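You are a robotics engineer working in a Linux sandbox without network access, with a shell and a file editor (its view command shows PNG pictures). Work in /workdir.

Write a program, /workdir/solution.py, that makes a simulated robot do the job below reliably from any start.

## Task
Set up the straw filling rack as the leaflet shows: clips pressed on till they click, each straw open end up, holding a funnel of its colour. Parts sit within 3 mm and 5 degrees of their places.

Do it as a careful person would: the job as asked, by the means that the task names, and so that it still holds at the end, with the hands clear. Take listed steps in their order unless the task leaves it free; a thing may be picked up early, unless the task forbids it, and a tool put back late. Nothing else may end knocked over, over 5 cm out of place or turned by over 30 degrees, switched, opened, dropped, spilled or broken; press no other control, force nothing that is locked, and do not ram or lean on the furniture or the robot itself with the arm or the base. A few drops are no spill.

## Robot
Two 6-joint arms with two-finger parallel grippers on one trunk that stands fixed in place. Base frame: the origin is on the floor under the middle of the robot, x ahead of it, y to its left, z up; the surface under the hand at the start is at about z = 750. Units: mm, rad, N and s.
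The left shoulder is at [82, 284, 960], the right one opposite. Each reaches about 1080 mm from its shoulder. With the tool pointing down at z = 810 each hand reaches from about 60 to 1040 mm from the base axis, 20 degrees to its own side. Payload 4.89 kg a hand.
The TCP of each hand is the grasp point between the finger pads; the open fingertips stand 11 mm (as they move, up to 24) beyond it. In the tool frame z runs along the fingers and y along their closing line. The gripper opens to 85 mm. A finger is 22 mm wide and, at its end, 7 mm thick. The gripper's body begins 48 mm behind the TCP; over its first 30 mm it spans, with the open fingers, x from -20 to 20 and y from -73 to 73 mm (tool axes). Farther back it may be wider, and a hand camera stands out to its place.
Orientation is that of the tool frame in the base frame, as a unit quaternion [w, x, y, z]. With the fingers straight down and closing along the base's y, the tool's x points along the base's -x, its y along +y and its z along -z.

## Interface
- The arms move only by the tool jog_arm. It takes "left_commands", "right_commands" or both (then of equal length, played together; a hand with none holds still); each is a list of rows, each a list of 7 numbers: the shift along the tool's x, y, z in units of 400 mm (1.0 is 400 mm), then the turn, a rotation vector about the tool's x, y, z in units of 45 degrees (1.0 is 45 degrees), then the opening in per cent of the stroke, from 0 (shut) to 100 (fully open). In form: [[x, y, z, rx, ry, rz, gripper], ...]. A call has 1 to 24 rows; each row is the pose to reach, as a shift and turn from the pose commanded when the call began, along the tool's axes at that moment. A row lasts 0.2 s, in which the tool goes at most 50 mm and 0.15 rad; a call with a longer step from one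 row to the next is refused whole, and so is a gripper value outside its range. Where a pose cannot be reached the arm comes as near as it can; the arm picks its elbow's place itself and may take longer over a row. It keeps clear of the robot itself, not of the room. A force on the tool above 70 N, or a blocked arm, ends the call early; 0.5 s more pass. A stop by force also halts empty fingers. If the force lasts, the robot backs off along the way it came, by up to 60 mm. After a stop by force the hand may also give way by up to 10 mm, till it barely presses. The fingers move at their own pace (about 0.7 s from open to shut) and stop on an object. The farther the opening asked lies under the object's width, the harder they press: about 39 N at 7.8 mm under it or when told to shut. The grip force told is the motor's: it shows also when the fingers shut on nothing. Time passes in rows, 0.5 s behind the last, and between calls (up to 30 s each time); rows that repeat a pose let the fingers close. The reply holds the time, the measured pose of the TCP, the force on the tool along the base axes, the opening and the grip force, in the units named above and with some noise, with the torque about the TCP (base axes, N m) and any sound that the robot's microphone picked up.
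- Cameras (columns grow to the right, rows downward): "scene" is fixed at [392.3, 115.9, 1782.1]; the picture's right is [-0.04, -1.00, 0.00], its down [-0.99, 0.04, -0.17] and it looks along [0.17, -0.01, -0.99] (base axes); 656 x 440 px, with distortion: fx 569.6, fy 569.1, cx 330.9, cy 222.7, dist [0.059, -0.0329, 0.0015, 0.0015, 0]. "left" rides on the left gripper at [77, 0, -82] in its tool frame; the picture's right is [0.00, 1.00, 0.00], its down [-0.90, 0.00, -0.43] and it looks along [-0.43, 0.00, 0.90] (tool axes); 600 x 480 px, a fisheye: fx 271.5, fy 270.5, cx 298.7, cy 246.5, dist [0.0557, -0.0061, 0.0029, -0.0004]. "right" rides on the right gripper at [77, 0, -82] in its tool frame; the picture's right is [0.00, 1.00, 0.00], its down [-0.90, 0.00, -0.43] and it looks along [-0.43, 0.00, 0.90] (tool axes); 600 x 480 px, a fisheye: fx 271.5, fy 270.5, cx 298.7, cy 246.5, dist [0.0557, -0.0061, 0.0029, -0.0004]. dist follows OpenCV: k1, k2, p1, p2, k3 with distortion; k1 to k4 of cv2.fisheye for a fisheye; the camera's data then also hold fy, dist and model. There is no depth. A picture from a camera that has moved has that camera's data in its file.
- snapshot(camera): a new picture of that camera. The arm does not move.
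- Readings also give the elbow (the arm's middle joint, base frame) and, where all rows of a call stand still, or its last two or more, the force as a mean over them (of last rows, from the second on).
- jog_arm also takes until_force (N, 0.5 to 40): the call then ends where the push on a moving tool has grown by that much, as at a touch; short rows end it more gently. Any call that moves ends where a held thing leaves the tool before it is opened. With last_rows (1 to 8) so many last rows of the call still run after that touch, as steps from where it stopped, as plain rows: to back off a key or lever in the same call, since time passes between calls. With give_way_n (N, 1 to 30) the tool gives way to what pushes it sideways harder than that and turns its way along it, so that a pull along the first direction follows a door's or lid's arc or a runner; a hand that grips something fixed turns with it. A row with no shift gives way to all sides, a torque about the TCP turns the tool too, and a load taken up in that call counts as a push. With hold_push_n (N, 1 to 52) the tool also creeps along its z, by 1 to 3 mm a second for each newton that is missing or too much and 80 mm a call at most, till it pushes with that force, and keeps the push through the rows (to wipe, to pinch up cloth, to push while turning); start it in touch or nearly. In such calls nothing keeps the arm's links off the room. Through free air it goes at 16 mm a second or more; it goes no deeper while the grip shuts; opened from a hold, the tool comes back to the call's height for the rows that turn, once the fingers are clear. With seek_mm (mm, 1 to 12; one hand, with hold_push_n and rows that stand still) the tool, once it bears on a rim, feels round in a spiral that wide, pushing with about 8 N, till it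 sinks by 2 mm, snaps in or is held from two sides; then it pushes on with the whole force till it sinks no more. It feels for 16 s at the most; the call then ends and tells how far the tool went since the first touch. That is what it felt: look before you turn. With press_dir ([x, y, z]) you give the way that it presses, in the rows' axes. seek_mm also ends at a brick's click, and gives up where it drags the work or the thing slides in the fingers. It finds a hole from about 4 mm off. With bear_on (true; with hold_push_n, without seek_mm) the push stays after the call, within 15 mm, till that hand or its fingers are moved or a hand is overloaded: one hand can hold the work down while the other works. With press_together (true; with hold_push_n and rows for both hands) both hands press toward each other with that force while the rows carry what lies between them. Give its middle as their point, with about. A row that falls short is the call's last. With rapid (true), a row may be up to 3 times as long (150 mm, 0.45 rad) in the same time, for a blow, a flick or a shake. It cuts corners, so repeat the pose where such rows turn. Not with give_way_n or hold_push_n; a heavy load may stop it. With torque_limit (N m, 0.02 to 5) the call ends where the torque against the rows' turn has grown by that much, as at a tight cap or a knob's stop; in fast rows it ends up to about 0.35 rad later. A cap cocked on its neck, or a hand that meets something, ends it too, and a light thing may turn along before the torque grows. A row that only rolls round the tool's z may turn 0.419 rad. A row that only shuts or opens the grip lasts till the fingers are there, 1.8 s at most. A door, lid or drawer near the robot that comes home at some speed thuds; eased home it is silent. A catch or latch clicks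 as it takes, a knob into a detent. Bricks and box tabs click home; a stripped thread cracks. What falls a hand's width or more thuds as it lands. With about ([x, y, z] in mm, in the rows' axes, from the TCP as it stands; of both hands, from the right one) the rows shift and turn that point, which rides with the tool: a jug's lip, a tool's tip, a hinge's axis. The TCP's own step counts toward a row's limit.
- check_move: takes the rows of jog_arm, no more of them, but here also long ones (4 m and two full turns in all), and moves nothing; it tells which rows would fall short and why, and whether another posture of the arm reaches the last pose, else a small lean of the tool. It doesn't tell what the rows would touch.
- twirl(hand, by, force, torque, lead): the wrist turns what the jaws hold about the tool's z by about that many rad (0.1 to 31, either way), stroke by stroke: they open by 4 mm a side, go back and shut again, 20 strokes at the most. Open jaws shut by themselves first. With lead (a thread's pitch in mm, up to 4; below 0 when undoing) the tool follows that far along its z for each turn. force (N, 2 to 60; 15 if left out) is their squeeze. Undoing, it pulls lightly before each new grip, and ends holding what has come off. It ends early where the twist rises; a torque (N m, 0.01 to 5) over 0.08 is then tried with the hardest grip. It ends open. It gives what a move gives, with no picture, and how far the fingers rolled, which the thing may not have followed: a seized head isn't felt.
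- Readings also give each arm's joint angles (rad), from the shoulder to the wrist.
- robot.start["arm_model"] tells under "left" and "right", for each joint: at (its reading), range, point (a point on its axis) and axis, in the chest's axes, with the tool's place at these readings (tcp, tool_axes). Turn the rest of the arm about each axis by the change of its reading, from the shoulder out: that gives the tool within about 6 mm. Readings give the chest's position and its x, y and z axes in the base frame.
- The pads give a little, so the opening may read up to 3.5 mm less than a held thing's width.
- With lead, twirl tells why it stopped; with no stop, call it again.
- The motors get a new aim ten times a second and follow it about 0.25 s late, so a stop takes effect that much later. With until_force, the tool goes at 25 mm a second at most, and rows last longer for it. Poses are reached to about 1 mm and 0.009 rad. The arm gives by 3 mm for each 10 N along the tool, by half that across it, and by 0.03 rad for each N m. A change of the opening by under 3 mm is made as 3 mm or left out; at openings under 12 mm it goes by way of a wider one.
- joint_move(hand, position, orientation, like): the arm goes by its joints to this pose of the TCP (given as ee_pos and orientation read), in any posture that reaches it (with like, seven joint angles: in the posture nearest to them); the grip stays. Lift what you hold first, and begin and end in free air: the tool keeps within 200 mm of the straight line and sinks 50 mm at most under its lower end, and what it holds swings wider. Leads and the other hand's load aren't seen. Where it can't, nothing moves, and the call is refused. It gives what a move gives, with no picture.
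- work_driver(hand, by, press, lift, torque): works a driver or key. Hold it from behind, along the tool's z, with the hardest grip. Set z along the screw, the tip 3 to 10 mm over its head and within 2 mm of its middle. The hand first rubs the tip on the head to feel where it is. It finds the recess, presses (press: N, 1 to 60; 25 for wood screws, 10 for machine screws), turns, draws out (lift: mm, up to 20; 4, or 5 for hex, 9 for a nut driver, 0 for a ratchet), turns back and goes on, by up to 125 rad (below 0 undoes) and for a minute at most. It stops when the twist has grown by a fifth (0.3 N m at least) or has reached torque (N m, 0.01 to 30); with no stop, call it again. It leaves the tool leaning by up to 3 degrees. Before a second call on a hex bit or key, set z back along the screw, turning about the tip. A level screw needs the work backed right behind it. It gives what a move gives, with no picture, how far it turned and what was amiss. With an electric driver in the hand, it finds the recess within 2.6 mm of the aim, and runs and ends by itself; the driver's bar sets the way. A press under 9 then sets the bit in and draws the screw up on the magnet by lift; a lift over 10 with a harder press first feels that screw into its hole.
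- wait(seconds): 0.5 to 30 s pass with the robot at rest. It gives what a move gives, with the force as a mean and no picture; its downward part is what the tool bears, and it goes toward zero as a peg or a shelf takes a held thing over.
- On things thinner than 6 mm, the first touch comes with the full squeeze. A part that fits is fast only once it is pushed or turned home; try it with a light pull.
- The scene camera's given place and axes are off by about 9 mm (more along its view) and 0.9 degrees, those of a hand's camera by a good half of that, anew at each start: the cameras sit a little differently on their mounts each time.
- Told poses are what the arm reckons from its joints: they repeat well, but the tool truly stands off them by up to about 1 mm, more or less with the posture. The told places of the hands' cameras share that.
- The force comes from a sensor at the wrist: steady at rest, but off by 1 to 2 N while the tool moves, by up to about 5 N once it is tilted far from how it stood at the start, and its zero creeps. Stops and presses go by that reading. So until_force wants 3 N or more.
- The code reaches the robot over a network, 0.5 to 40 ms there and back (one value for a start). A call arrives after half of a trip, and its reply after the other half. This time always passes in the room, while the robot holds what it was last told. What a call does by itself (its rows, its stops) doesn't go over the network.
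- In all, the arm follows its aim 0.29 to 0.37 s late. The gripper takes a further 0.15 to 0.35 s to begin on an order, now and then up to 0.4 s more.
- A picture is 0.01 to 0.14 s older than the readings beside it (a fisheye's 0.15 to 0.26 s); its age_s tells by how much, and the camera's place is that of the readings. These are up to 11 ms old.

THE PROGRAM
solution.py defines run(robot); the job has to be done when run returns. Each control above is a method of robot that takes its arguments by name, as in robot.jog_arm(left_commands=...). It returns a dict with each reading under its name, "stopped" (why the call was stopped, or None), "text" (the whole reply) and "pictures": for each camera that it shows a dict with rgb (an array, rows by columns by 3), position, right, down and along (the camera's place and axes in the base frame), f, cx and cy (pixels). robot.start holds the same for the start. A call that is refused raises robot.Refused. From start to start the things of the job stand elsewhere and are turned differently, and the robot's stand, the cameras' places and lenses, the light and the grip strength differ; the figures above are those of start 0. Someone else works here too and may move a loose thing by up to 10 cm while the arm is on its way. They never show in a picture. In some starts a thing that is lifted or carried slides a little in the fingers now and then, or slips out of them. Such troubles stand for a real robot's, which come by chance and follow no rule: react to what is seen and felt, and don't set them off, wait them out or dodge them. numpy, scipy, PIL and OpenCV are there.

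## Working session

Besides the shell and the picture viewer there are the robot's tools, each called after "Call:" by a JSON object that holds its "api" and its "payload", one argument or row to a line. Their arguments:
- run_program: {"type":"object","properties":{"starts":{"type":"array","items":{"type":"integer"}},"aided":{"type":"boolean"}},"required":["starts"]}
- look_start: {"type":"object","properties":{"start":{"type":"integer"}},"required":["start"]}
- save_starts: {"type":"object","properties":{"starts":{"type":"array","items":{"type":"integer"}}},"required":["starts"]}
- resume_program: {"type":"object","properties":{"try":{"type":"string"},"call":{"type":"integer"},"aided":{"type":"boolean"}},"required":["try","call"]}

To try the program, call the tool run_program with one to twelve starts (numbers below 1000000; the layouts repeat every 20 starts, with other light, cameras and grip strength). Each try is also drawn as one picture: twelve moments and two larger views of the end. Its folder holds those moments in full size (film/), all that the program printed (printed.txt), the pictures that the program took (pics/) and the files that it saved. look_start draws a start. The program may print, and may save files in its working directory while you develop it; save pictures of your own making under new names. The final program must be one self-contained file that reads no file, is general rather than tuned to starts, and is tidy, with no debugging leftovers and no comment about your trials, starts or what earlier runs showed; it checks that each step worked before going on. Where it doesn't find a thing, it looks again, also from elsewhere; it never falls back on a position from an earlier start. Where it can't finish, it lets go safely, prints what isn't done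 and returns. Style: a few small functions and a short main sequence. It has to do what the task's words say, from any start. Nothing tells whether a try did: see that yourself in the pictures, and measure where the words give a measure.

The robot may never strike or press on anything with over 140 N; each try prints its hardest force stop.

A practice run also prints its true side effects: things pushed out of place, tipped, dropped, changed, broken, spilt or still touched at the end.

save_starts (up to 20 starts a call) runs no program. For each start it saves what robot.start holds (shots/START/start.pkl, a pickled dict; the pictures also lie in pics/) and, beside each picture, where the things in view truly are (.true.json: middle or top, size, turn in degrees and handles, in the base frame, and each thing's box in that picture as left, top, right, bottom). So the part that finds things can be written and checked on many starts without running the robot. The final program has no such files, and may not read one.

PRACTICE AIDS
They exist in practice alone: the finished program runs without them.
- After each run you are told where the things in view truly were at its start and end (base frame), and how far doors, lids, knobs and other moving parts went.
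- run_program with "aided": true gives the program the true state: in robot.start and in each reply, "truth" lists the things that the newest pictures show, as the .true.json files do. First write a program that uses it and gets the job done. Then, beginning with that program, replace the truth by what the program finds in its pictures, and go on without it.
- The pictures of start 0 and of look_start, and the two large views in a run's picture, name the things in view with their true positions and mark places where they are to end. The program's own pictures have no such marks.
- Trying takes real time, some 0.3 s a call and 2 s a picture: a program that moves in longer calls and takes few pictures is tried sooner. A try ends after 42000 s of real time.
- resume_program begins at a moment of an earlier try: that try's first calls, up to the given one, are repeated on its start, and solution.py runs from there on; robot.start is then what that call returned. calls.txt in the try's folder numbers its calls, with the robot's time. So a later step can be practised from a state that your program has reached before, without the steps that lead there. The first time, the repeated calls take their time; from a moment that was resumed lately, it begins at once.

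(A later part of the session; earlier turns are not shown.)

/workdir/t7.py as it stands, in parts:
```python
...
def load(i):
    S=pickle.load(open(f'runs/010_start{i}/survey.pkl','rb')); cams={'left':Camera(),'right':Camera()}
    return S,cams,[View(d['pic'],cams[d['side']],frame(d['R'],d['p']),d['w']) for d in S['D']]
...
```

View /workdir/v/a.png

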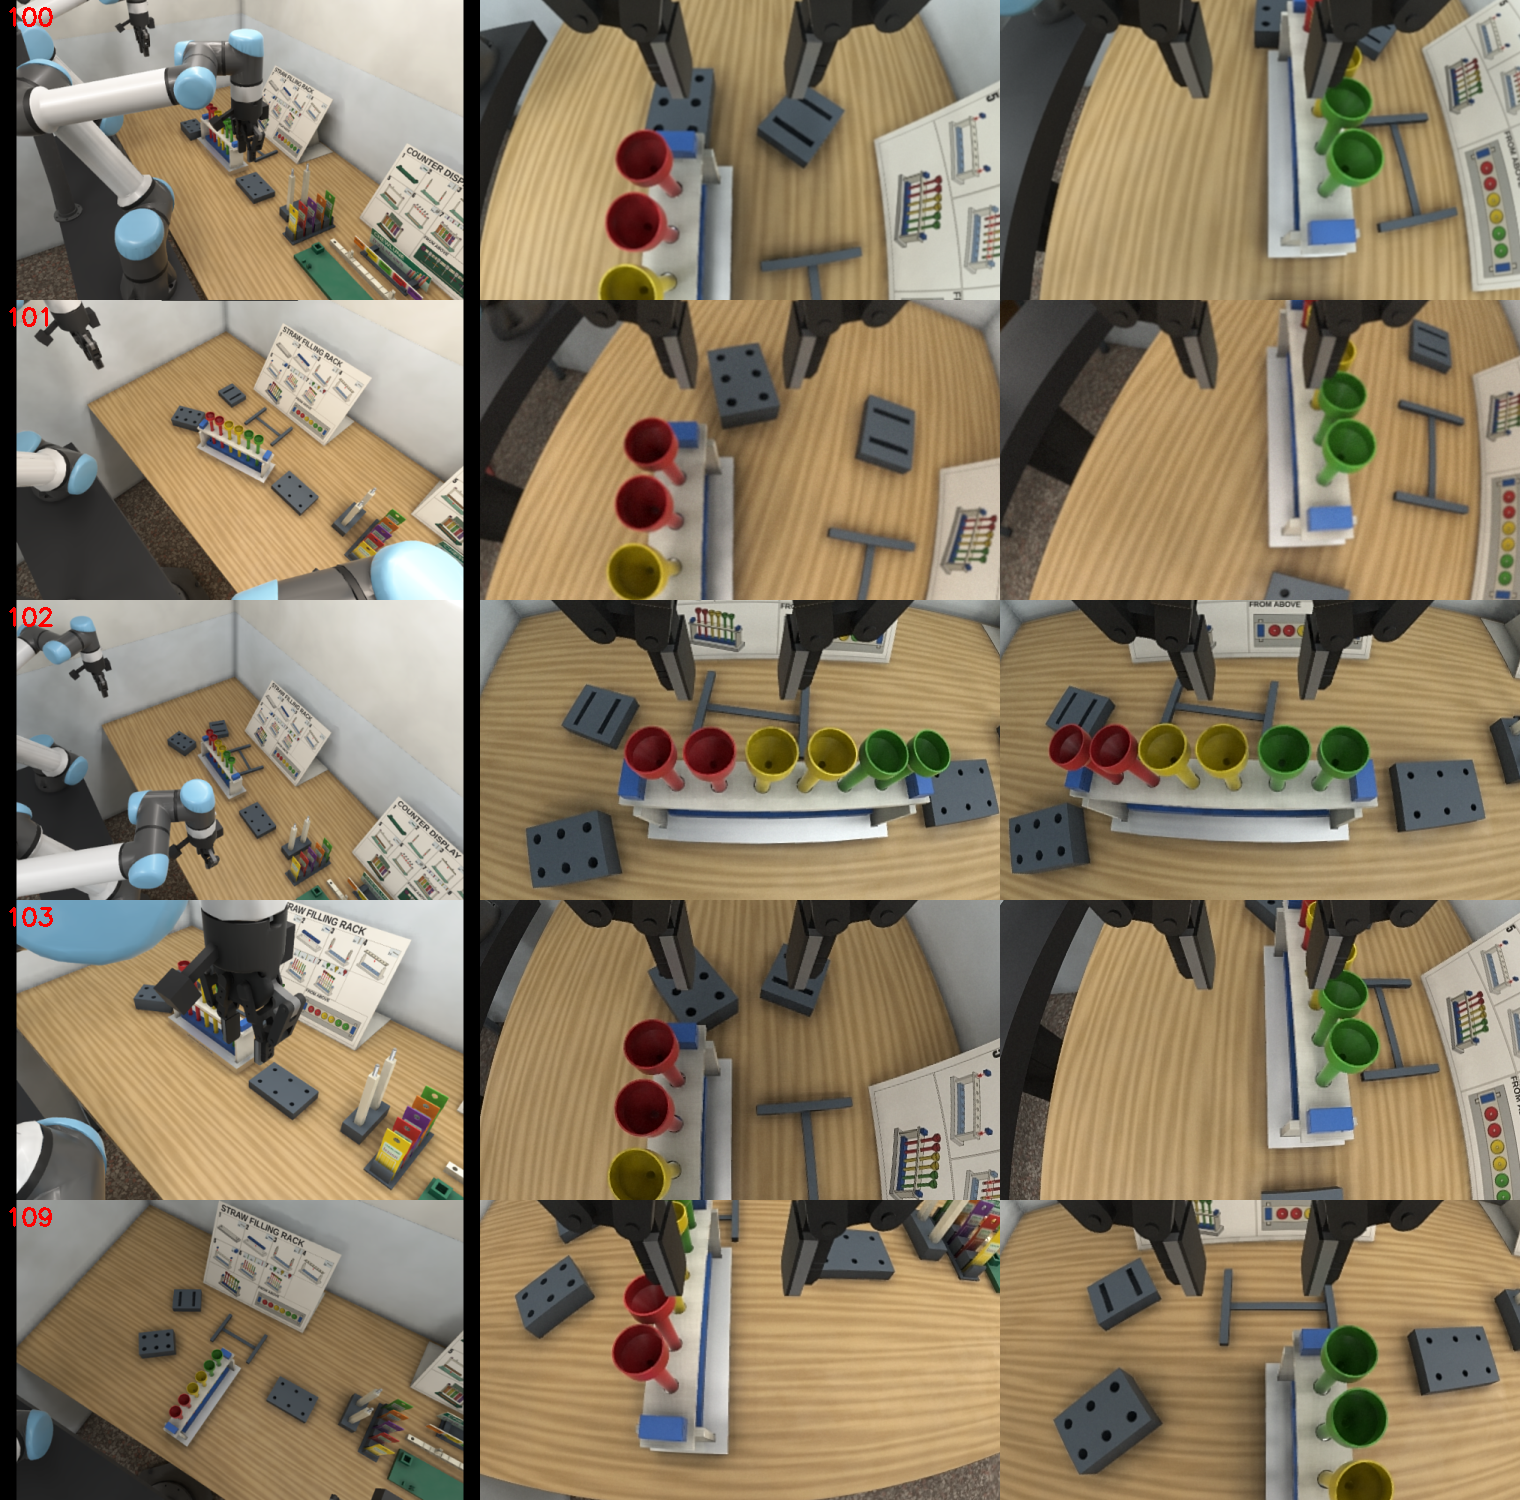

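View /workdir/v/b.png

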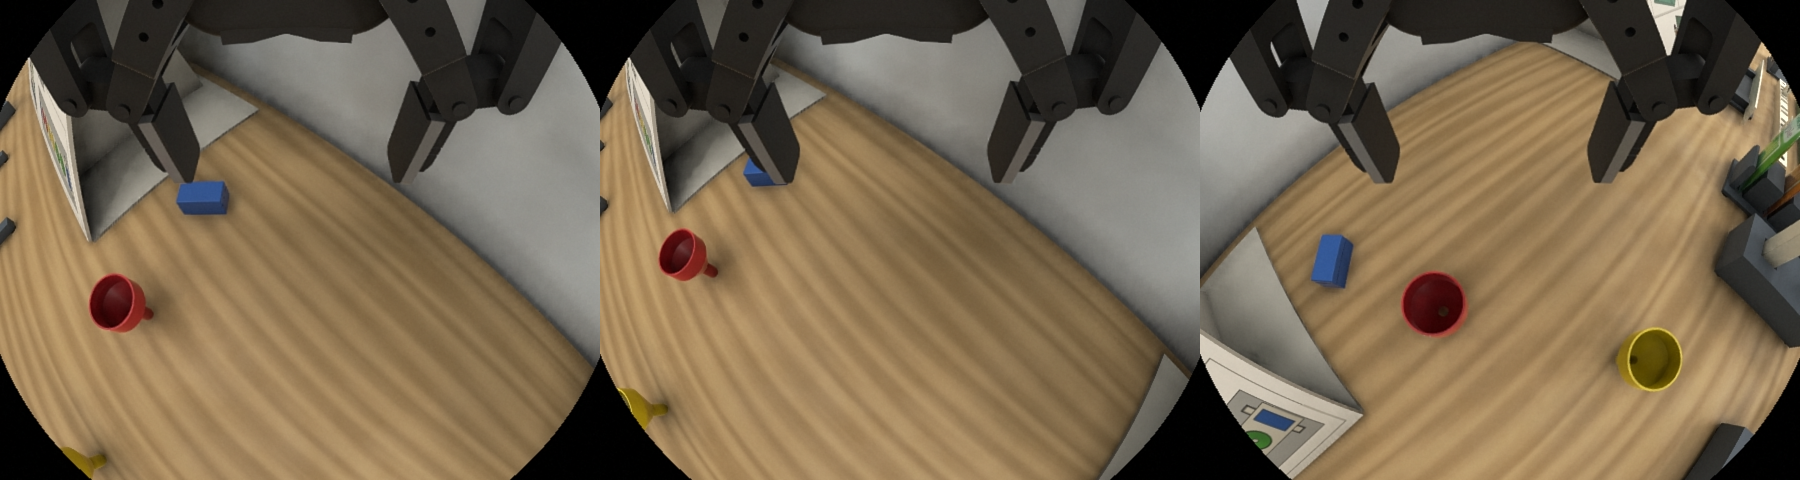

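```bash
cd /workdir && python3 - <<'E'
import glob,json,cv2,numpy as np
P=sorted(glob.glob('/workdir/runs/026_start109/pics/*.json'),key=lambda p:int(p.split('/')[-1].split('_')[0]))
n=lambda p:int(p.split('/')[-1].split('_')[0])
Q=[p for p in P if 325<n(p)<356]
print([(n(p),np.round(json.load(open(p))['position']).tolist()) for p in Q])
k=max(range(len(Q)-1),key=lambda i:n(Q[i+1])-n(Q[i]))
cv2.imwrite('/workdir/v/b.png',np.hstack([cv2.imread(p[:-4]+'png')[::-1,::-1] for p in (Q[k],[p for p in P if n(p)==398][0])]))
E
```

```text
[(326, [832.0, -131.0, 1106.0]), (328, [535.0, -63.0, 1049.0]), (330, [539.0, 47.0, 1049.0]), (332, [900.0, -324.0, 1040.0]), (334, [827.0, -243.0, 960.0]), (337, [855.0, -293.0, 891.0]), (348, [355.0, -18.0, 1158.0]), (350, [669.0, -87.0, 1150.0]), (352, [790.0, -420.0, 1162.0]), (354, [653.0, -352.0, 1154.0])]
```

View /workdir/v/b.png

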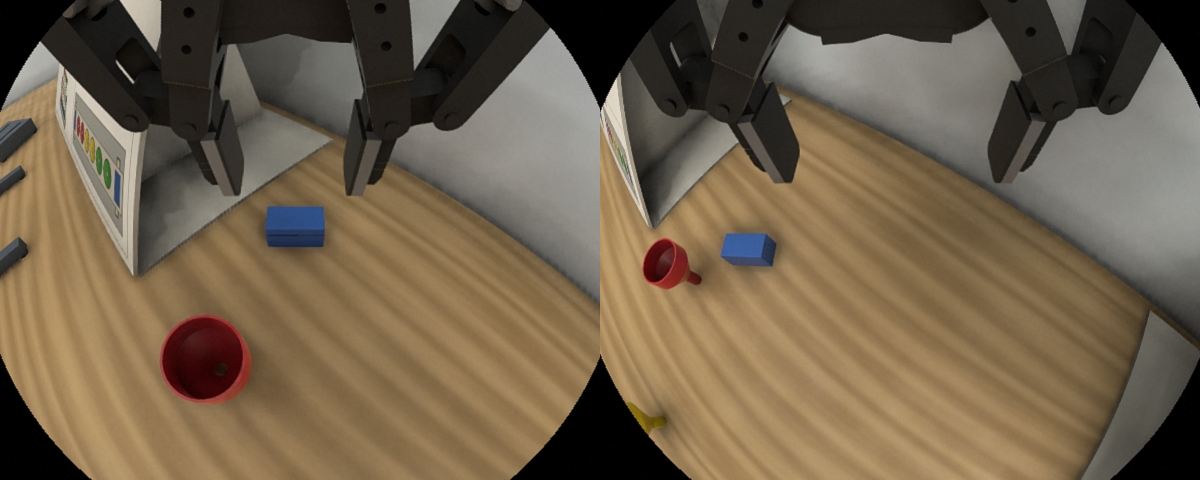

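```bash
cd /workdir && md5sum solution.py && wc -l solution.py && ls
```

```text
09f847df9a41c619ba4386d9bfa5e9aa  solution.py
1432 solution.py
build.sh
cal0.pkl
clean.py
dims.py
dv.py
e1.py
e2.py
e3.py
e4.py
e5.py
e6.py
e7.py
ends.py
geo.py
lg.py
lib0.py
lst.py
mkres.py
mont.py
p1.py
p2.py
p3.py
pics
runs
shots
sm.py
solution.py
src
src_016
src_017
src_022
src_024
src_026
st.py
start0
sub.py
t1.py
t10.py
t11.py
t12.py
t13.py
t14.py
t15.py
t16.py
t17.py
t18.py
t19.py
t2.py
t20.py
t21.py
t22.py
t23.py
t24.py
t25.py
t26.py
t27.py
t28.py
t29.py
t3.py
t30.py
t31.py
t32.py
t33.py
t34.py
t35.py
t36.py
t37.py
t38.py
t39.py
t4.py
t40.py
t41.py
t42.py
t43.py
t44.py
t45.py
t46.py
t47.py
t48.py
t49.py
t5.py
t50.py
t51.py
t6.py
t7.py
t8.py
t9.py
v
```

Call:
{"api": "run_program", "payload": {
  "starts": [104,105,106,107,108]
}}

```text
start 104: the program ran to its end; ended at 1782 s after 827 calls; force stops 0; side effects: none; picture: runs/027_start104/film.png
truly, at the start (base frame, mm): filling rack base middle [549.0, 202.0, 767.0], turned -89.0 degrees; well bar middle [661.0, 181.0, 773.0], turned -90.0 degrees; guide plate middle [739.0, 181.0, 768.0], turned -90.0 degrees; white upright middle [700.0, 436.0, 820.0], turned -66.0 degrees; white upright middle [720.0, 390.0, 820.0], turned -66.0 degrees; red straw middle [501.0, 435.0, 832.0], turned -107.0 degrees; red funnel middle [349.0, 99.0, 772.0], turned -35.0 degrees; red straw middle [471.0, 487.0, 832.0], turned -107.0 degrees; red funnel middle [818.0, -151.0, 772.0], turned 90.0 degrees; yellow straw middle [447.0, 410.0, 832.0], turned -107.0 degrees; yellow funnel middle [673.0, -179.0, 772.0], turned -144.0 degrees; yellow straw middle [513.0, 473.0, 832.0], turned -107.0 degrees; yellow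 funnel middle [695.0, -17.0, 772.0], turned 19.0 degrees; green straw middle [459.0, 449.0, 832.0], turned -107.0 degrees; green funnel middle [346.0, -26.0, 772.0], turned 43.0 degrees; green straw middle [489.0, 397.0, 832.0], turned -107.0 degrees
truly, at the end (base frame, mm): filling rack base middle [549.0, 202.0, 767.0], turned -89.0 degrees; well bar middle [549.0, 201.0, 781.0], turned -89.0 degrees; guide plate middle [549.0, 201.0, 866.0], turned -89.0 degrees; white upright middle [547.0, 334.0, 819.0], turned 91.0 degrees; white upright middle [552.0, 69.0, 819.0], turned -89.0 degrees; red straw middle [548.0, 258.0, 851.0], turned 101.0 degrees; red funnel middle [548.0, 297.0, 930.0], turned 40.0 degrees; red straw middle [548.0, 296.0, 851.0], turned 129.0 degrees; red funnel middle [548.0, 258.0, 930.0], turned 166.0 degrees; yellow straw middle [549.0, 182.0, 851.0], turned -124.0 degrees; yellow funnel middle [549.0, 182.0, 930.0], turned -60.0 degrees; yellow straw middle [550.0, 220.0, 851.0], turned 109.0 degrees; yellow funnel middle [549.0, 220.0, 930.0], turned -40.0 degrees; green straw middle [551.0, 145.0, 851.0], turned 83.0 degrees; green funnel middle [550.0, 145.0, 930.0], turned 1.0 degrees; green straw middle [551.0, 106.0, 851.0], turned 159.0 degrees
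The rack is set up.

start 105: the program ran to its end; ended at 1954 s after 873 calls; force stops 0; side effects: none; picture: runs/027_start105/film.png
truly, at the start (base frame, mm): filling rack base middle [638.0, 30.0, 767.0], turned -92.0 degrees; well bar middle [537.0, 28.0, 759.0], turned -99.0 degrees; guide plate middle [822.0, 30.0, 768.0], turned -93.0 degrees; white upright middle [809.0, 301.0, 820.0], turned -81.0 degrees; white upright middle [816.0, 252.0, 820.0], turned -81.0 degrees; red straw middle [648.0, 326.0, 832.0], turned -115.0 degrees; red funnel middle [505.0, -199.0, 772.0], turned 120.0 degrees; red straw middle [625.0, 381.0, 832.0], turned -115.0 degrees; red funnel middle [740.0, -110.0, 772.0], turned -51.0 degrees; yellow straw middle [591.0, 308.0, 832.0], turned -115.0 degrees; yellow funnel middle [518.0, -142.0, 772.0], turned 92.0 degrees; yellow straw middle [665.0, 362.0, 832.0], turned -115.0 degrees; yellow funnel middle [824.0, -210.0, 772.0], turned 31.0 degrees; green straw middle [608.0, 344.0, 832.0], turned -115.0 degrees; green funnel middle [835.0, -314.0, 772.0], turned -105.0 degrees; green straw middle [631.0, 289.0, 832.0], turned -115.0 degrees
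truly, at the end (base frame, mm): filling rack base middle [638.0, 30.0, 767.0], turned -92.0 degrees; well bar middle [638.0, 30.0, 781.0], turned -92.0 degrees; guide plate middle [639.0, 30.0, 866.0], turned -92.0 degrees; white upright middle [634.0, -102.0, 819.0], turned -92.0 degrees; white upright middle [643.0, 162.0, 819.0], turned -92.0 degrees; red straw middle [641.0, 86.0, 851.0], turned 123.0 degrees; red funnel middle [642.0, 124.0, 930.0], turned 136.0 degrees; red straw middle [642.0, 124.0, 851.0], turned -128.0 degrees; red funnel middle [641.0, 87.0, 930.0], turned 2.0 degrees; yellow straw middle [639.0, 49.0, 851.0], turned 133.0 degrees; yellow funnel middle [640.0, 49.0, 930.0], turned 44.0 degrees; yellow straw middle [638.0, 11.0, 851.0], turned 155.0 degrees; yellow funnel middle [638.0, 11.0, 930.0], turned 116.0 degrees; green straw middle [635.0, -65.0, 851.0], turned 59.0 degrees; green funnel middle [637.0, -27.0, 930.0], turned -21.0 degrees; green straw middle [637.0, -27.0, 851.0], turned 172.0 degrees
the yellow straw slipped out of the fingers
The rack is set up.

start 106: the program ran to its end; ended at 1585 s after 756 calls; force stops 0; side effects: none; picture: runs/027_start106/film.png
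truly, at the start (base frame, mm): filling rack base middle [573.0, 62.0, 767.0], turned -24.0 degrees; well bar middle [792.0, 39.0, 773.0], turned -84.0 degrees; guide plate middle [881.0, 70.0, 768.0], turned -90.0 degrees; white upright middle [840.0, 320.0, 820.0], turned -102.0 degrees; white upright middle [830.0, 271.0, 820.0], turned -102.0 degrees; red straw middle [660.0, 349.0, 832.0], turned -69.0 degrees; red funnel middle [834.0, -160.0, 772.0], turned -40.0 degrees; red straw middle [605.0, 371.0, 832.0], turned -69.0 degrees; red funnel middle [609.0, -114.0, 772.0], turned -2.0 degrees; yellow straw middle [634.0, 296.0, 832.0], turned -69.0 degrees; yellow funnel middle [681.0, -79.0, 772.0], turned -29.0 degrees; yellow straw middle [646.0, 387.0, 832.0], turned -69.0 degrees; yellow funnel middle [593.0, -315.0, 772.0], turned -46.0 degrees; green straw middle [619.0, 333.0, 832.0], turned -69.0 degrees; green funnel middle [901.0, -238.0, 772.0], turned 23.0 degrees; green straw middle [675.0, 312.0, 832.0], turned -69.0 degrees
truly, at the end (base frame, mm): filling rack base middle [573.0, 62.0, 767.0], turned -24.0 degrees; well bar middle [574.0, 62.0, 781.0], turned -24.0 degrees; guide plate middle [574.0, 62.0, 866.0], turned -24.0 degrees; white upright middle [694.0, 9.0, 819.0], turned 156.0 degrees; white upright middle [453.0, 116.0, 819.0], turned 156.0 degrees; red straw middle [522.0, 85.0, 851.0], turned -82.0 degrees; red funnel middle [522.0, 85.0, 930.0], turned -72.0 degrees; red straw middle [487.0, 101.0, 851.0], turned -64.0 degrees; red funnel middle [487.0, 101.0, 930.0], turned 6.0 degrees; yellow straw middle [591.0, 54.0, 851.0], turned -166.0 degrees; yellow funnel middle [591.0, 54.0, 930.0], turned -91.0 degrees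; yellow straw middle [557.0, 70.0, 851.0], turned -141.0 degrees; yellow funnel middle [556.0, 69.0, 930.0], turned -65.0 degrees; green straw middle [661.0, 24.0, 851.0], turned -129.0 degrees; green funnel middle [661.0, 24.0, 930.0], turned 0.0 degrees; green straw middle [626.0, 39.0, 851.0], turned -68.0 degrees
The rack is set up.

start 107: the program ran to its end; ended at 1666 s after 789 calls; force stops 0; side effects: none; picture: runs/027_start107/film.png
truly, at the start (base frame, mm): filling rack base middle [595.0, 146.0, 767.0], turned -116.0 degrees; well bar middle [750.0, 148.0, 773.0], turned -96.0 degrees; guide plate middle [827.0, 139.0, 768.0], turned -96.0 degrees; white upright middle [798.0, 426.0, 820.0], turned -99.0 degrees; white upright middle [790.0, 376.0, 820.0], turned -99.0 degrees; red straw middle [619.0, 419.0, 832.0], turned -122.0 degrees; red funnel middle [742.0, -13.0, 772.0], turned -15.0 degrees; red straw middle [603.0, 476.0, 832.0], turned -122.0 degrees; red funnel middle [642.0, -215.0, 772.0], turned 27.0 degrees; yellow straw middle [561.0, 409.0, 832.0], turned -122.0 degrees; yellow funnel middle [826.0, -211.0, 772.0], turned 79.0 degrees; yellow straw middle [640.0, 453.0, 832.0], turned -122.0 degrees; yellow funnel middle [740.0, -86.0, 772.0], turned -30.0 degrees; green straw middle [582.0, 442.0, 832.0], turned -122.0 degrees; green funnel middle [831.0, -103.0, 772.0], turned 32.0 degrees; green straw middle [598.0, 385.0, 832.0], turned -122.0 degrees
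truly, at the end (base frame, mm): filling rack base middle [595.0, 146.0, 767.0], turned -116.0 degrees; well bar middle [595.0, 146.0, 781.0], turned 64.0 degrees; guide plate middle [595.0, 145.0, 866.0], turned -116.0 degrees; white upright middle [653.0, 264.0, 819.0], turned -116.0 degrees; white upright middle [537.0, 27.0, 819.0], turned 64.0 degrees; red straw middle [621.0, 197.0, 851.0], turned -126.0 degrees; red funnel middle [637.0, 230.0, 930.0], turned 40.0 degrees; red straw middle [637.0, 231.0, 851.0], turned -92.0 degrees; red funnel middle [621.0, 196.0, 930.0], turned 135.0 degrees; yellow straw middle [604.0, 163.0, 851.0], turned -169.0 degrees; yellow funnel middle [587.0, 128.0, 930.0], turned 142.0 degrees; yellow straw middle [587.0, 128.0, 851.0], turned -126.0 degrees; yellow funnel middle [604.0, 162.0, 930.0], turned 13.0 degrees; green straw middle [570.0, 94.0, 851.0], turned 49.0 degrees; green funnel middle [553.0, 60.0, 930.0], turned 82.0 degrees; green straw middle [553.0, 60.0, 851.0], turned 41.0 degrees
The rack is set up.

start 108: the program ran to its end; ended at 1617 s after 768 calls; force stops 0; side effects: none; picture: runs/027_start108/film.png
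truly, at the start (base frame, mm): filling rack base middle [496.0, 267.0, 767.0], turned -171.0 degrees; well bar middle [717.0, 199.0, 773.0], turned -89.0 degrees; guide plate middle [795.0, 200.0, 768.0], turned -89.0 degrees; white upright middle [703.0, 492.0, 820.0], turned -87.0 degrees; white upright middle [706.0, 442.0, 820.0], turned -87.0 degrees; red straw middle [570.0, 425.0, 832.0], turned -119.0 degrees; red funnel middle [605.0, -1.0, 761.0], turned 53.0 degrees; red straw middle [551.0, 481.0, 832.0], turned -119.0 degrees; red funnel middle [778.0, -173.0, 772.0], turned -38.0 degrees; yellow straw middle [513.0, 411.0, 832.0], turned -119.0 degrees; yellow funnel middle [675.0, -28.0, 772.0], turned -121.0 degrees; yellow straw middle [590.0, 460.0, 832.0], turned -119.0 degrees; yellow funnel middle [397.0, -161.0, 772.0], turned 5.0 degrees; green straw middle [532.0, 446.0, 832.0], turned -119.0 degrees; green funnel middle [799.0, -12.0, 772.0], turned -19.0 degrees; green straw middle [551.0, 390.0, 832.0], turned -119.0 degrees
truly, at the end (base frame, mm): filling rack base middle [496.0, 267.0, 767.0], turned -171.0 degrees; well bar middle [496.0, 267.0, 781.0], turned -171.0 degrees; guide plate middle [497.0, 267.0, 866.0], turned 9.0 degrees; white upright middle [366.0, 247.0, 819.0], turned -171.0 degrees; white upright middle [627.0, 287.0, 819.0], turned -171.0 degrees; red straw middle [553.0, 275.0, 851.0], turned -174.0 degrees; red funnel middle [553.0, 275.0, 930.0], turned 32.0 degrees; red straw middle [590.0, 281.0, 851.0], turned -131.0 degrees; red funnel middle [591.0, 281.0, 930.0], turned -8.0 degrees; yellow straw middle [478.0, 264.0, 851.0], turned -143.0 degrees; yellow funnel middle [477.0, 263.0, 930.0], turned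 -93.0 degrees; yellow straw middle [515.0, 269.0, 851.0], turned -163.0 degrees; yellow funnel middle [515.0, 269.0, 930.0], turned 55.0 degrees; green straw middle [440.0, 258.0, 851.0], turned -178.0 degrees; green funnel middle [402.0, 253.0, 930.0], turned 8.0 degrees; green straw middle [403.0, 252.0, 851.0], turned 172.0 degrees
The rack is set up.
```

```bash
cd /workdir && cat ends.py && python3 ends.py 027 && ls runs/027_start105 runs/027_start105/film
```

```text
import sys,glob,cv2,numpy as np
rows=[]
for d in sorted(glob.glob(f'runs/{int(sys.argv[1]):03d}_start*')):
    f=cv2.imread(sorted(glob.glob(d+'/film/*.png'))[-1]); f=cv2.resize(f,(int(f.shape[1]*300/f.shape[0]),300),interpolation=cv2.INTER_AREA)
    P=sorted(glob.glob(d+'/pics/*.png'),key=lambda p:int(p.split('/')[-1].split('_')[0]))
    ims=[f]+[cv2.imread(P[i])[::-1,::-1][100:400,40:560] for i in (-12,-1)]
    r=np.ascontiguousarray(np.hstack(ims)); cv2.putText(r,d[-3:],(5,25),0,.8,(0,0,255),2); rows.append(r)
cv2.imwrite('v/a.png',np.vstack(rows))
runs/027_start105:
calls.txt
film
film.png
pics
printed.txt
solution.py

runs/027_start105/film:
00_0s.png
01_44s.png
02_108s.png
03_200s.png
04_323s.png
05_449s.png
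06_696s.png
07_962s.png
08_1199s.png
09_1408s.png
10_1734s.png
11_1954s.png
```

View /workdir/v/a.png

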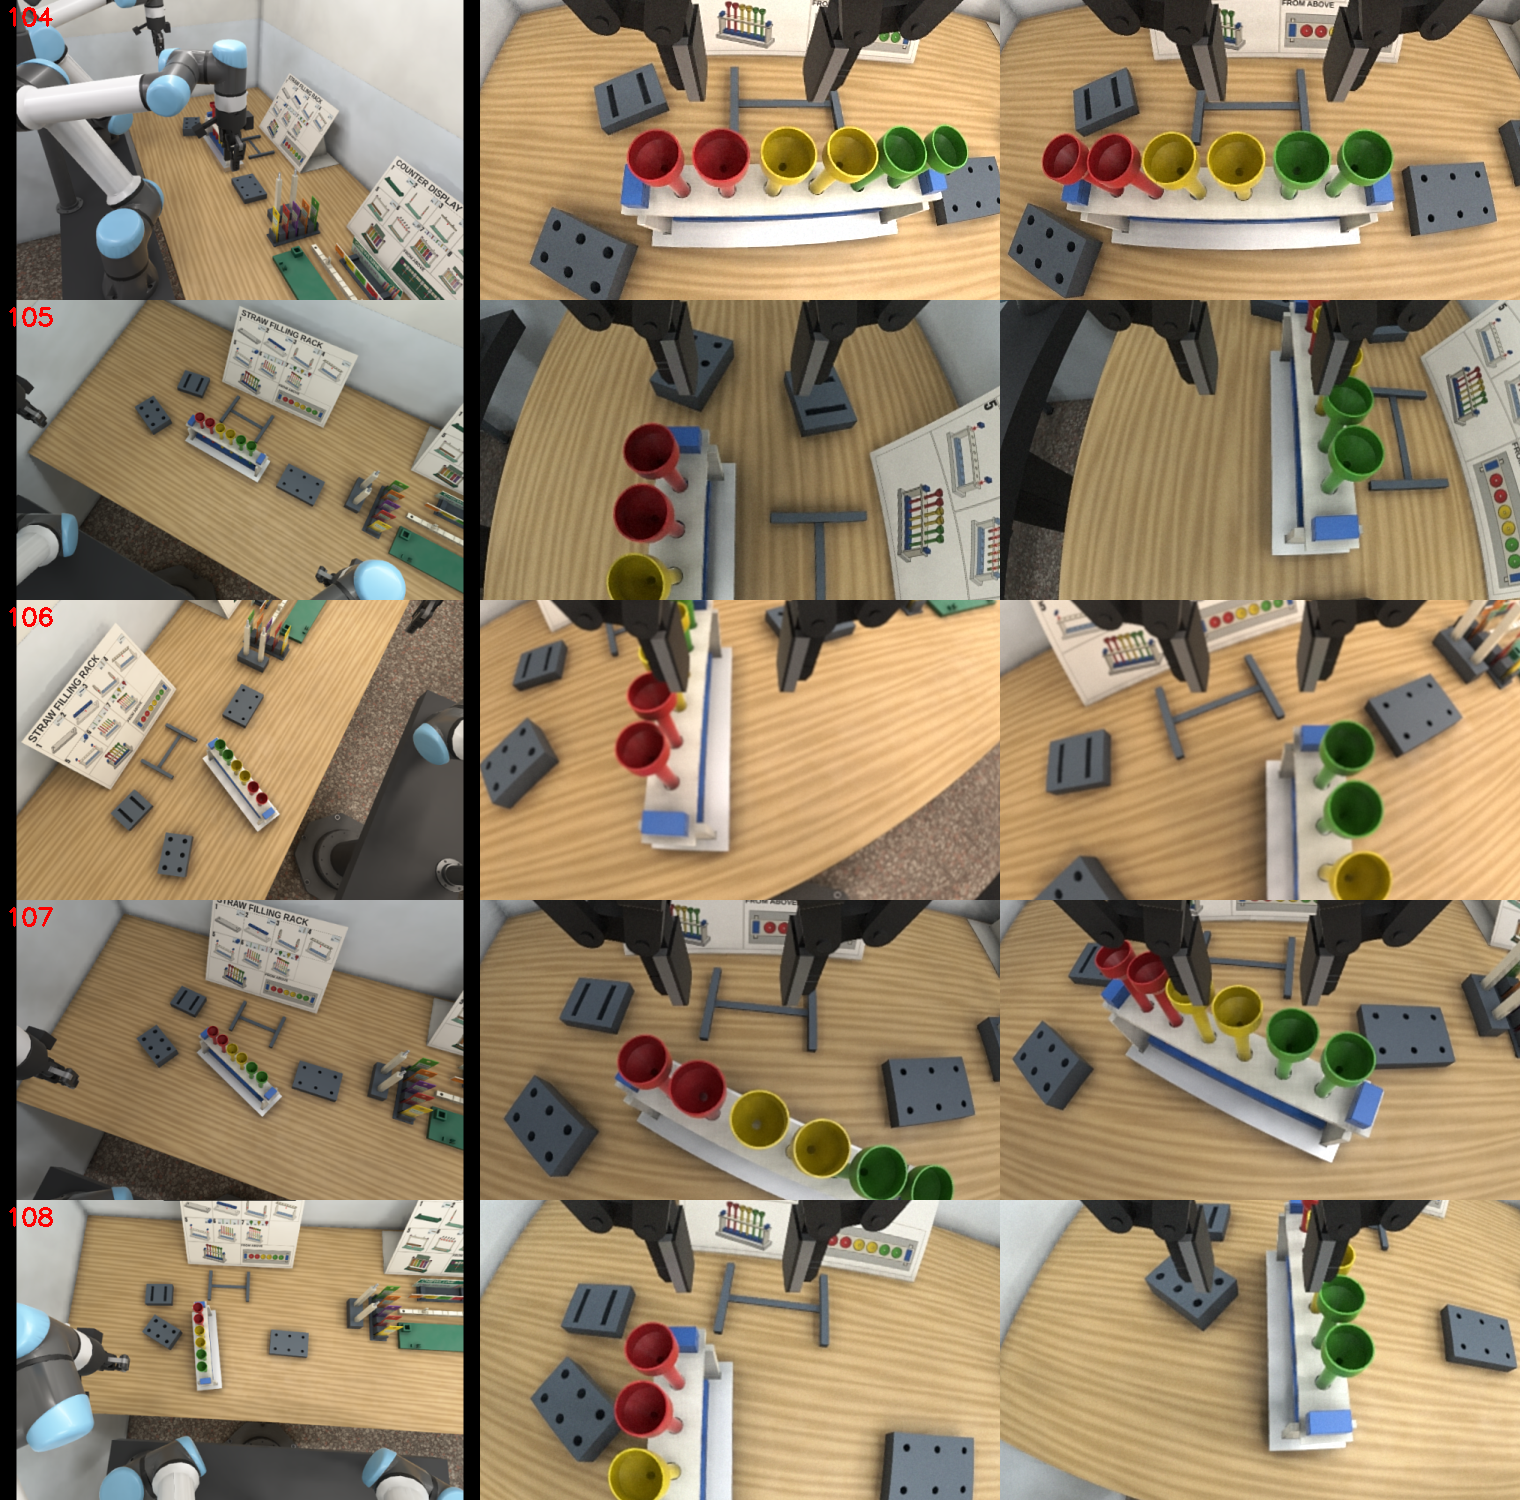

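View /workdir/runs/027_start106/film.png

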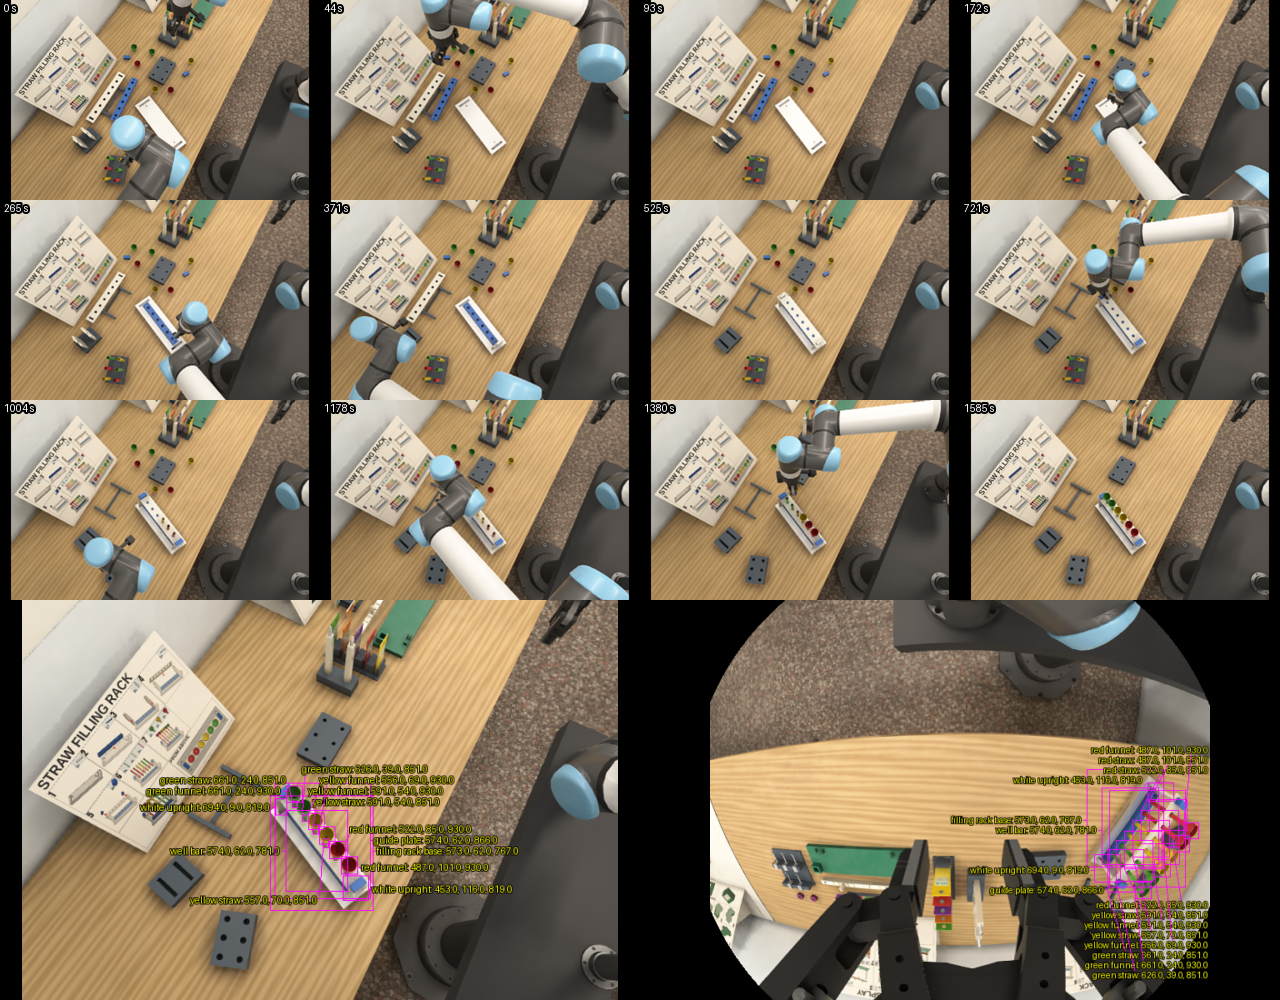

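Call:
{"api": "run_program", "payload": {
  "starts": [110,111,112,113,114]
}}

```text
start 110: the program ran to its end; ended at 1637 s after 727 calls; force stops 0; side effects: none; picture: runs/028_start110/film.png
truly, at the start (base frame, mm): filling rack base middle [431.0, 139.0, 767.0], turned 171.0 degrees; well bar middle [442.0, -55.0, 759.0], turned 123.0 degrees; guide plate middle [712.0, 33.0, 768.0], turned -93.0 degrees; white upright middle [669.0, 304.0, 820.0], turned -100.0 degrees; white upright middle [660.0, 255.0, 820.0], turned -100.0 degrees; red straw middle [479.0, 306.0, 832.0], turned -57.0 degrees; red funnel middle [635.0, -116.0, 772.0], turned -148.0 degrees; red straw middle [420.0, 316.0, 832.0], turned -57.0 degrees; red funnel middle [438.0, -383.0, 772.0], turned 132.0 degrees; yellow straw middle [463.0, 249.0, 832.0], turned -57.0 degrees; yellow funnel middle [540.0, -366.0, 772.0], turned 33.0 degrees; yellow straw middle [457.0, 340.0, 832.0], turned -57.0 degrees; yellow funnel middle [489.0, -210.0, 761.0], turned 64.0 degrees; green straw middle [442.0, 282.0, 832.0], turned -57.0 degrees; green funnel middle [693.0, -151.0, 772.0], turned -99.0 degrees; green straw middle [500.0, 272.0, 832.0], turned -57.0 degrees
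truly, at the end (base frame, mm): filling rack base middle [431.0, 139.0, 767.0], turned 171.0 degrees; well bar middle [431.0, 139.0, 781.0], turned 171.0 degrees; guide plate middle [431.0, 139.0, 866.0], turned -9.0 degrees; white upright middle [561.0, 118.0, 819.0], turned 171.0 degrees; white upright middle [301.0, 160.0, 819.0], turned 171.0 degrees; red straw middle [375.0, 147.0, 851.0], turned -169.0 degrees; red funnel middle [375.0, 147.0, 930.0], turned -122.0 degrees; red straw middle [338.0, 153.0, 851.0], turned -12.0 degrees; red funnel middle [337.0, 153.0, 930.0], turned -179.0 degrees; yellow straw middle [412.0, 142.0, 851.0], turned 25.0 degrees; yellow funnel middle [412.0, 141.0, 930.0], turned 79.0 degrees; yellow straw middle [450.0, 135.0, 851.0], turned -164.0 degrees; yellow funnel middle [450.0, 136.0, 930.0], turned -76.0 degrees; green straw middle [525.0, 124.0, 851.0], turned -158.0 degrees; green funnel middle [488.0, 129.0, 930.0], turned -122.0 degrees; green straw middle [487.0, 129.0, 851.0], turned -73.0 degrees
The rack is set up.

start 111: the program ran to its end; ended at 1755 s after 794 calls; force stops 0; side effects: none; picture: runs/028_start111/film.png
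truly, at the start (base frame, mm): filling rack base middle [649.0, 75.0, 767.0], turned -172.0 degrees; well bar middle [838.0, 7.0, 773.0], turned -91.0 degrees; guide plate middle [931.0, 20.0, 768.0], turned -90.0 degrees; white upright middle [899.0, 270.0, 820.0], turned -103.0 degrees; white upright middle [888.0, 221.0, 820.0], turned -103.0 degrees; red straw middle [751.0, 277.0, 832.0], turned -66.0 degrees; red funnel middle [869.0, -173.0, 772.0], turned 167.0 degrees; red straw middle [695.0, 295.0, 832.0], turned -66.0 degrees; red funnel middle [598.0, -86.0, 772.0], turned 82.0 degrees; yellow straw middle [727.0, 222.0, 832.0], turned -66.0 degrees; yellow funnel middle [944.0, -181.0, 772.0], turned -112.0 degrees; yellow straw middle [735.0, 313.0, 832.0], turned -66.0 degrees; yellow funnel middle [920.0, -377.0, 772.0], turned 35.0 degrees; green straw middle [711.0, 259.0, 832.0], turned -66.0 degrees; green funnel middle [974.0, -254.0, 772.0], turned -144.0 degrees; green straw middle [768.0, 240.0, 832.0], turned -66.0 degrees
truly, at the end (base frame, mm): filling rack base middle [649.0, 75.0, 767.0], turned -172.0 degrees; well bar middle [650.0, 75.0, 781.0], turned 8.0 degrees; guide plate middle [650.0, 75.0, 866.0], turned 8.0 degrees; white upright middle [780.0, 93.0, 819.0], turned -172.0 degrees; white upright middle [519.0, 57.0, 819.0], turned -172.0 degrees; red straw middle [707.0, 82.0, 851.0], turned -90.0 degrees; red funnel middle [706.0, 82.0, 930.0], turned 172.0 degrees; red straw middle [744.0, 88.0, 851.0], turned -32.0 degrees; red funnel middle [744.0, 87.0, 930.0], turned 99.0 degrees; yellow straw middle [631.0, 73.0, 851.0], turned -122.0 degrees; yellow funnel middle [669.0, 78.0, 930.0], turned -113.0 degrees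; yellow straw middle [669.0, 78.0, 851.0], turned -130.0 degrees; yellow funnel middle [631.0, 73.0, 930.0], turned -78.0 degrees; green straw middle [555.0, 63.0, 851.0], turned 168.0 degrees; green funnel middle [555.0, 62.0, 930.0], turned -90.0 degrees; green straw middle [593.0, 67.0, 851.0], turned -63.0 degrees
The rack is set up.

start 112: the program ran to its end; ended at 1767 s after 759 calls; force stops 0; side effects: none; picture: runs/028_start112/film.png
truly, at the start (base frame, mm): filling rack base middle [557.0, 99.0, 767.0], turned -95.0 degrees; well bar middle [681.0, 38.0, 772.0], turned -83.0 degrees; guide plate middle [740.0, 100.0, 768.0], turned -88.0 degrees; white upright middle [715.0, 381.0, 820.0], turned -120.0 degrees; white upright middle [690.0, 338.0, 820.0], turned -120.0 degrees; red straw middle [479.0, 354.0, 832.0], turned -119.0 degrees; red funnel middle [520.0, -266.0, 772.0], turned 142.0 degrees; red straw middle [460.0, 411.0, 832.0], turned -119.0 degrees; red funnel middle [435.0, 221.0, 772.0], turned -4.0 degrees; yellow straw middle [421.0, 341.0, 832.0], turned -119.0 degrees; yellow funnel middle [390.0, -21.0, 772.0], turned -68.0 degrees; yellow straw middle [499.0, 389.0, 832.0], turned -119.0 degrees; yellow funnel middle [763.0, -140.0, 772.0], turned -51.0 degrees; green straw middle [441.0, 376.0, 832.0], turned -119.0 degrees; green funnel middle [685.0, -232.0, 772.0], turned -163.0 degrees; green straw middle [460.0, 319.0, 832.0], turned -119.0 degrees
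truly, at the end (base frame, mm): filling rack base middle [557.0, 99.0, 767.0], turned -95.0 degrees; well bar middle [557.0, 99.0, 781.0], turned -95.0 degrees; guide plate middle [557.0, 98.0, 866.0], turned -95.0 degrees; white upright middle [568.0, 230.0, 819.0], turned 85.0 degrees; white upright middle [546.0, -33.0, 819.0], turned 85.0 degrees; red straw middle [561.0, 155.0, 851.0], turned 113.0 degrees; red funnel middle [561.0, 155.0, 930.0], turned -134.0 degrees; red straw middle [565.0, 193.0, 851.0], turned 61.0 degrees; red funnel middle [564.0, 193.0, 930.0], turned -54.0 degrees; yellow straw middle [555.0, 80.0, 851.0], turned -133.0 degrees; yellow funnel middle [559.0, 117.0, 930.0], turned -124.0 degrees; yellow straw middle [559.0, 117.0, 851.0], turned 92.0 degrees; yellow funnel middle [556.0, 79.0, 930.0], turned 19.0 degrees; green straw middle [552.0, 41.0, 851.0], turned -146.0 degrees; green funnel middle [549.0, 4.0, 930.0], turned -75.0 degrees; green straw middle [549.0, 4.0, 851.0], turned 24.0 degrees
The rack is set up.

start 113: the program ran to its end; ended at 1639 s after 739 calls; force stops 0; side effects: none; picture: runs/028_start113/film.png
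truly, at the start (base frame, mm): filling rack base middle [518.0, 144.0, 767.0], turned -15.0 degrees; well bar middle [755.0, 66.0, 773.0], turned -83.0 degrees; guide plate middle [832.0, 75.0, 768.0], turned -83.0 degrees; white upright middle [828.0, 325.0, 820.0], turned -113.0 degrees; white upright middle [809.0, 279.0, 820.0], turned -113.0 degrees; red straw middle [564.0, 336.0, 832.0], turned -54.0 degrees; red funnel middle [676.0, -68.0, 772.0], turned -102.0 degrees; red straw middle [504.0, 342.0, 832.0], turned -54.0 degrees; red funnel middle [744.0, -113.0, 772.0], turned -98.0 degrees; yellow straw middle [552.0, 278.0, 832.0], turned -54.0 degrees; yellow funnel middle [455.0, -156.0, 772.0], turned 118.0 degrees; yellow straw middle [540.0, 368.0, 832.0], turned -54.0 degrees; yellow funnel middle [602.0, -22.0, 772.0], turned -100.0 degrees; green straw middle [528.0, 310.0, 832.0], turned -54.0 degrees; green funnel middle [887.0, -263.0, 772.0], turned 73.0 degrees; green straw middle [587.0, 304.0, 832.0], turned -54.0 degrees
truly, at the end (base frame, mm): filling rack base middle [518.0, 144.0, 767.0], turned -15.0 degrees; well bar middle [518.0, 144.0, 781.0], turned -15.0 degrees; guide plate middle [518.0, 144.0, 866.0], turned -15.0 degrees; white upright middle [390.0, 178.0, 819.0], turned 165.0 degrees; white upright middle [645.0, 110.0, 819.0], turned 165.0 degrees; red straw middle [463.0, 158.0, 851.0], turned -98.0 degrees; red funnel middle [426.0, 168.0, 930.0], turned -82.0 degrees; red straw middle [426.0, 168.0, 851.0], turned -36.0 degrees; red funnel middle [463.0, 158.0, 930.0], turned -130.0 degrees; yellow straw middle [537.0, 139.0, 851.0], turned -152.0 degrees; yellow funnel middle [537.0, 139.0, 930.0], turned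 143.0 degrees; yellow straw middle [500.0, 149.0, 851.0], turned -162.0 degrees; yellow funnel middle [500.0, 149.0, 930.0], turned -92.0 degrees; green straw middle [610.0, 119.0, 851.0], turned -108.0 degrees; green funnel middle [610.0, 119.0, 930.0], turned 52.0 degrees; green straw middle [574.0, 129.0, 851.0], turned -73.0 degrees
The rack is set up.

start 114: the program ran to its end; ended at 2497 s after 1089 calls; force stops 0; side effects: none; picture: runs/028_start114/film.png
truly, at the start (base frame, mm): filling rack base middle [763.0, 30.0, 767.0], turned -89.0 degrees; well bar middle [866.0, -14.0, 773.0], turned 89.0 degrees; guide plate middle [929.0, 37.0, 768.0], turned -87.0 degrees; white upright middle [926.0, 288.0, 820.0], turned -115.0 degrees; white upright middle [905.0, 242.0, 820.0], turned -115.0 degrees; red straw middle [642.0, 182.0, 832.0], turned -54.0 degrees; red funnel middle [883.0, -256.0, 772.0], turned 158.0 degrees; red straw middle [583.0, 189.0, 832.0], turned -54.0 degrees; red funnel middle [842.0, -196.0, 772.0], turned 146.0 degrees; yellow straw middle [630.0, 124.0, 832.0], turned -54.0 degrees; yellow funnel middle [599.0, -267.0, 772.0], turned -127.0 degrees; yellow straw middle [619.0, 215.0, 832.0], turned -54.0 degrees; yellow funnel middle [583.0, -9.0, 772.0], turned 121.0 degrees; green straw middle [606.0, 157.0, 832.0], turned -54.0 degrees; green funnel middle [939.0, -333.0, 772.0], turned -46.0 degrees; green straw middle [666.0, 150.0, 832.0], turned -54.0 degrees
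truly, at the end (base frame, mm): filling rack base middle [763.0, 30.0, 767.0], turned -89.0 degrees; well bar middle [763.0, 30.0, 781.0], turned 91.0 degrees; guide plate middle [764.0, 30.0, 866.0], turned -89.0 degrees; white upright middle [762.0, 162.0, 819.0], turned 91.0 degrees; white upright middle [766.0, -102.0, 819.0], turned 91.0 degrees; red straw middle [763.0, 87.0, 851.0], turned -92.0 degrees; red funnel middle [763.0, 87.0, 930.0], turned -76.0 degrees; red straw middle [762.0, 125.0, 851.0], turned -130.0 degrees; red funnel middle [762.0, 125.0, 930.0], turned -162.0 degrees; yellow straw middle [763.0, 49.0, 851.0], turned -115.0 degrees; yellow funnel middle [764.0, 10.0, 930.0], turned -41.0 degrees; yellow straw middle [763.0, 11.0, 851.0], turned -94.0 degrees; yellow funnel middle [763.0, 49.0, 930.0], turned 57.0 degrees; green straw middle [764.0, -27.0, 851.0], turned -34.0 degrees; green funnel middle [765.0, -64.0, 930.0], turned 48.0 degrees; green straw middle [765.0, -64.0, 851.0], turned 66.0 degrees
the blue clip slipped out of the fingers
the blue clip had to be laid down for a better grip
the blue clip is not where it was
The rack is set up.
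```

```bash
cd /workdir && python3 ends.py 028 && for d in runs/02[678]_start*; do echo $d $(grep -ci click $d/calls.txt); done; head -5 runs/028_start114/calls.txt
```

```text
runs/026_start100 0
runs/026_start101 0
runs/026_start102 0
runs/026_start103 0
runs/026_start109 0
runs/027_start104 0
runs/027_start105 0
runs/027_start106 0
runs/027_start107 0
runs/027_start108 0
runs/028_start110 0
runs/028_start111 0
runs/028_start112 0
runs/028_start113 0
runs/028_start114 0
1 3.8 s jog_arm
2 6.4 s jog_arm
3 6.4 s snapshot
4 10.0 s jog_arm
5 10.0 s snapshot
```

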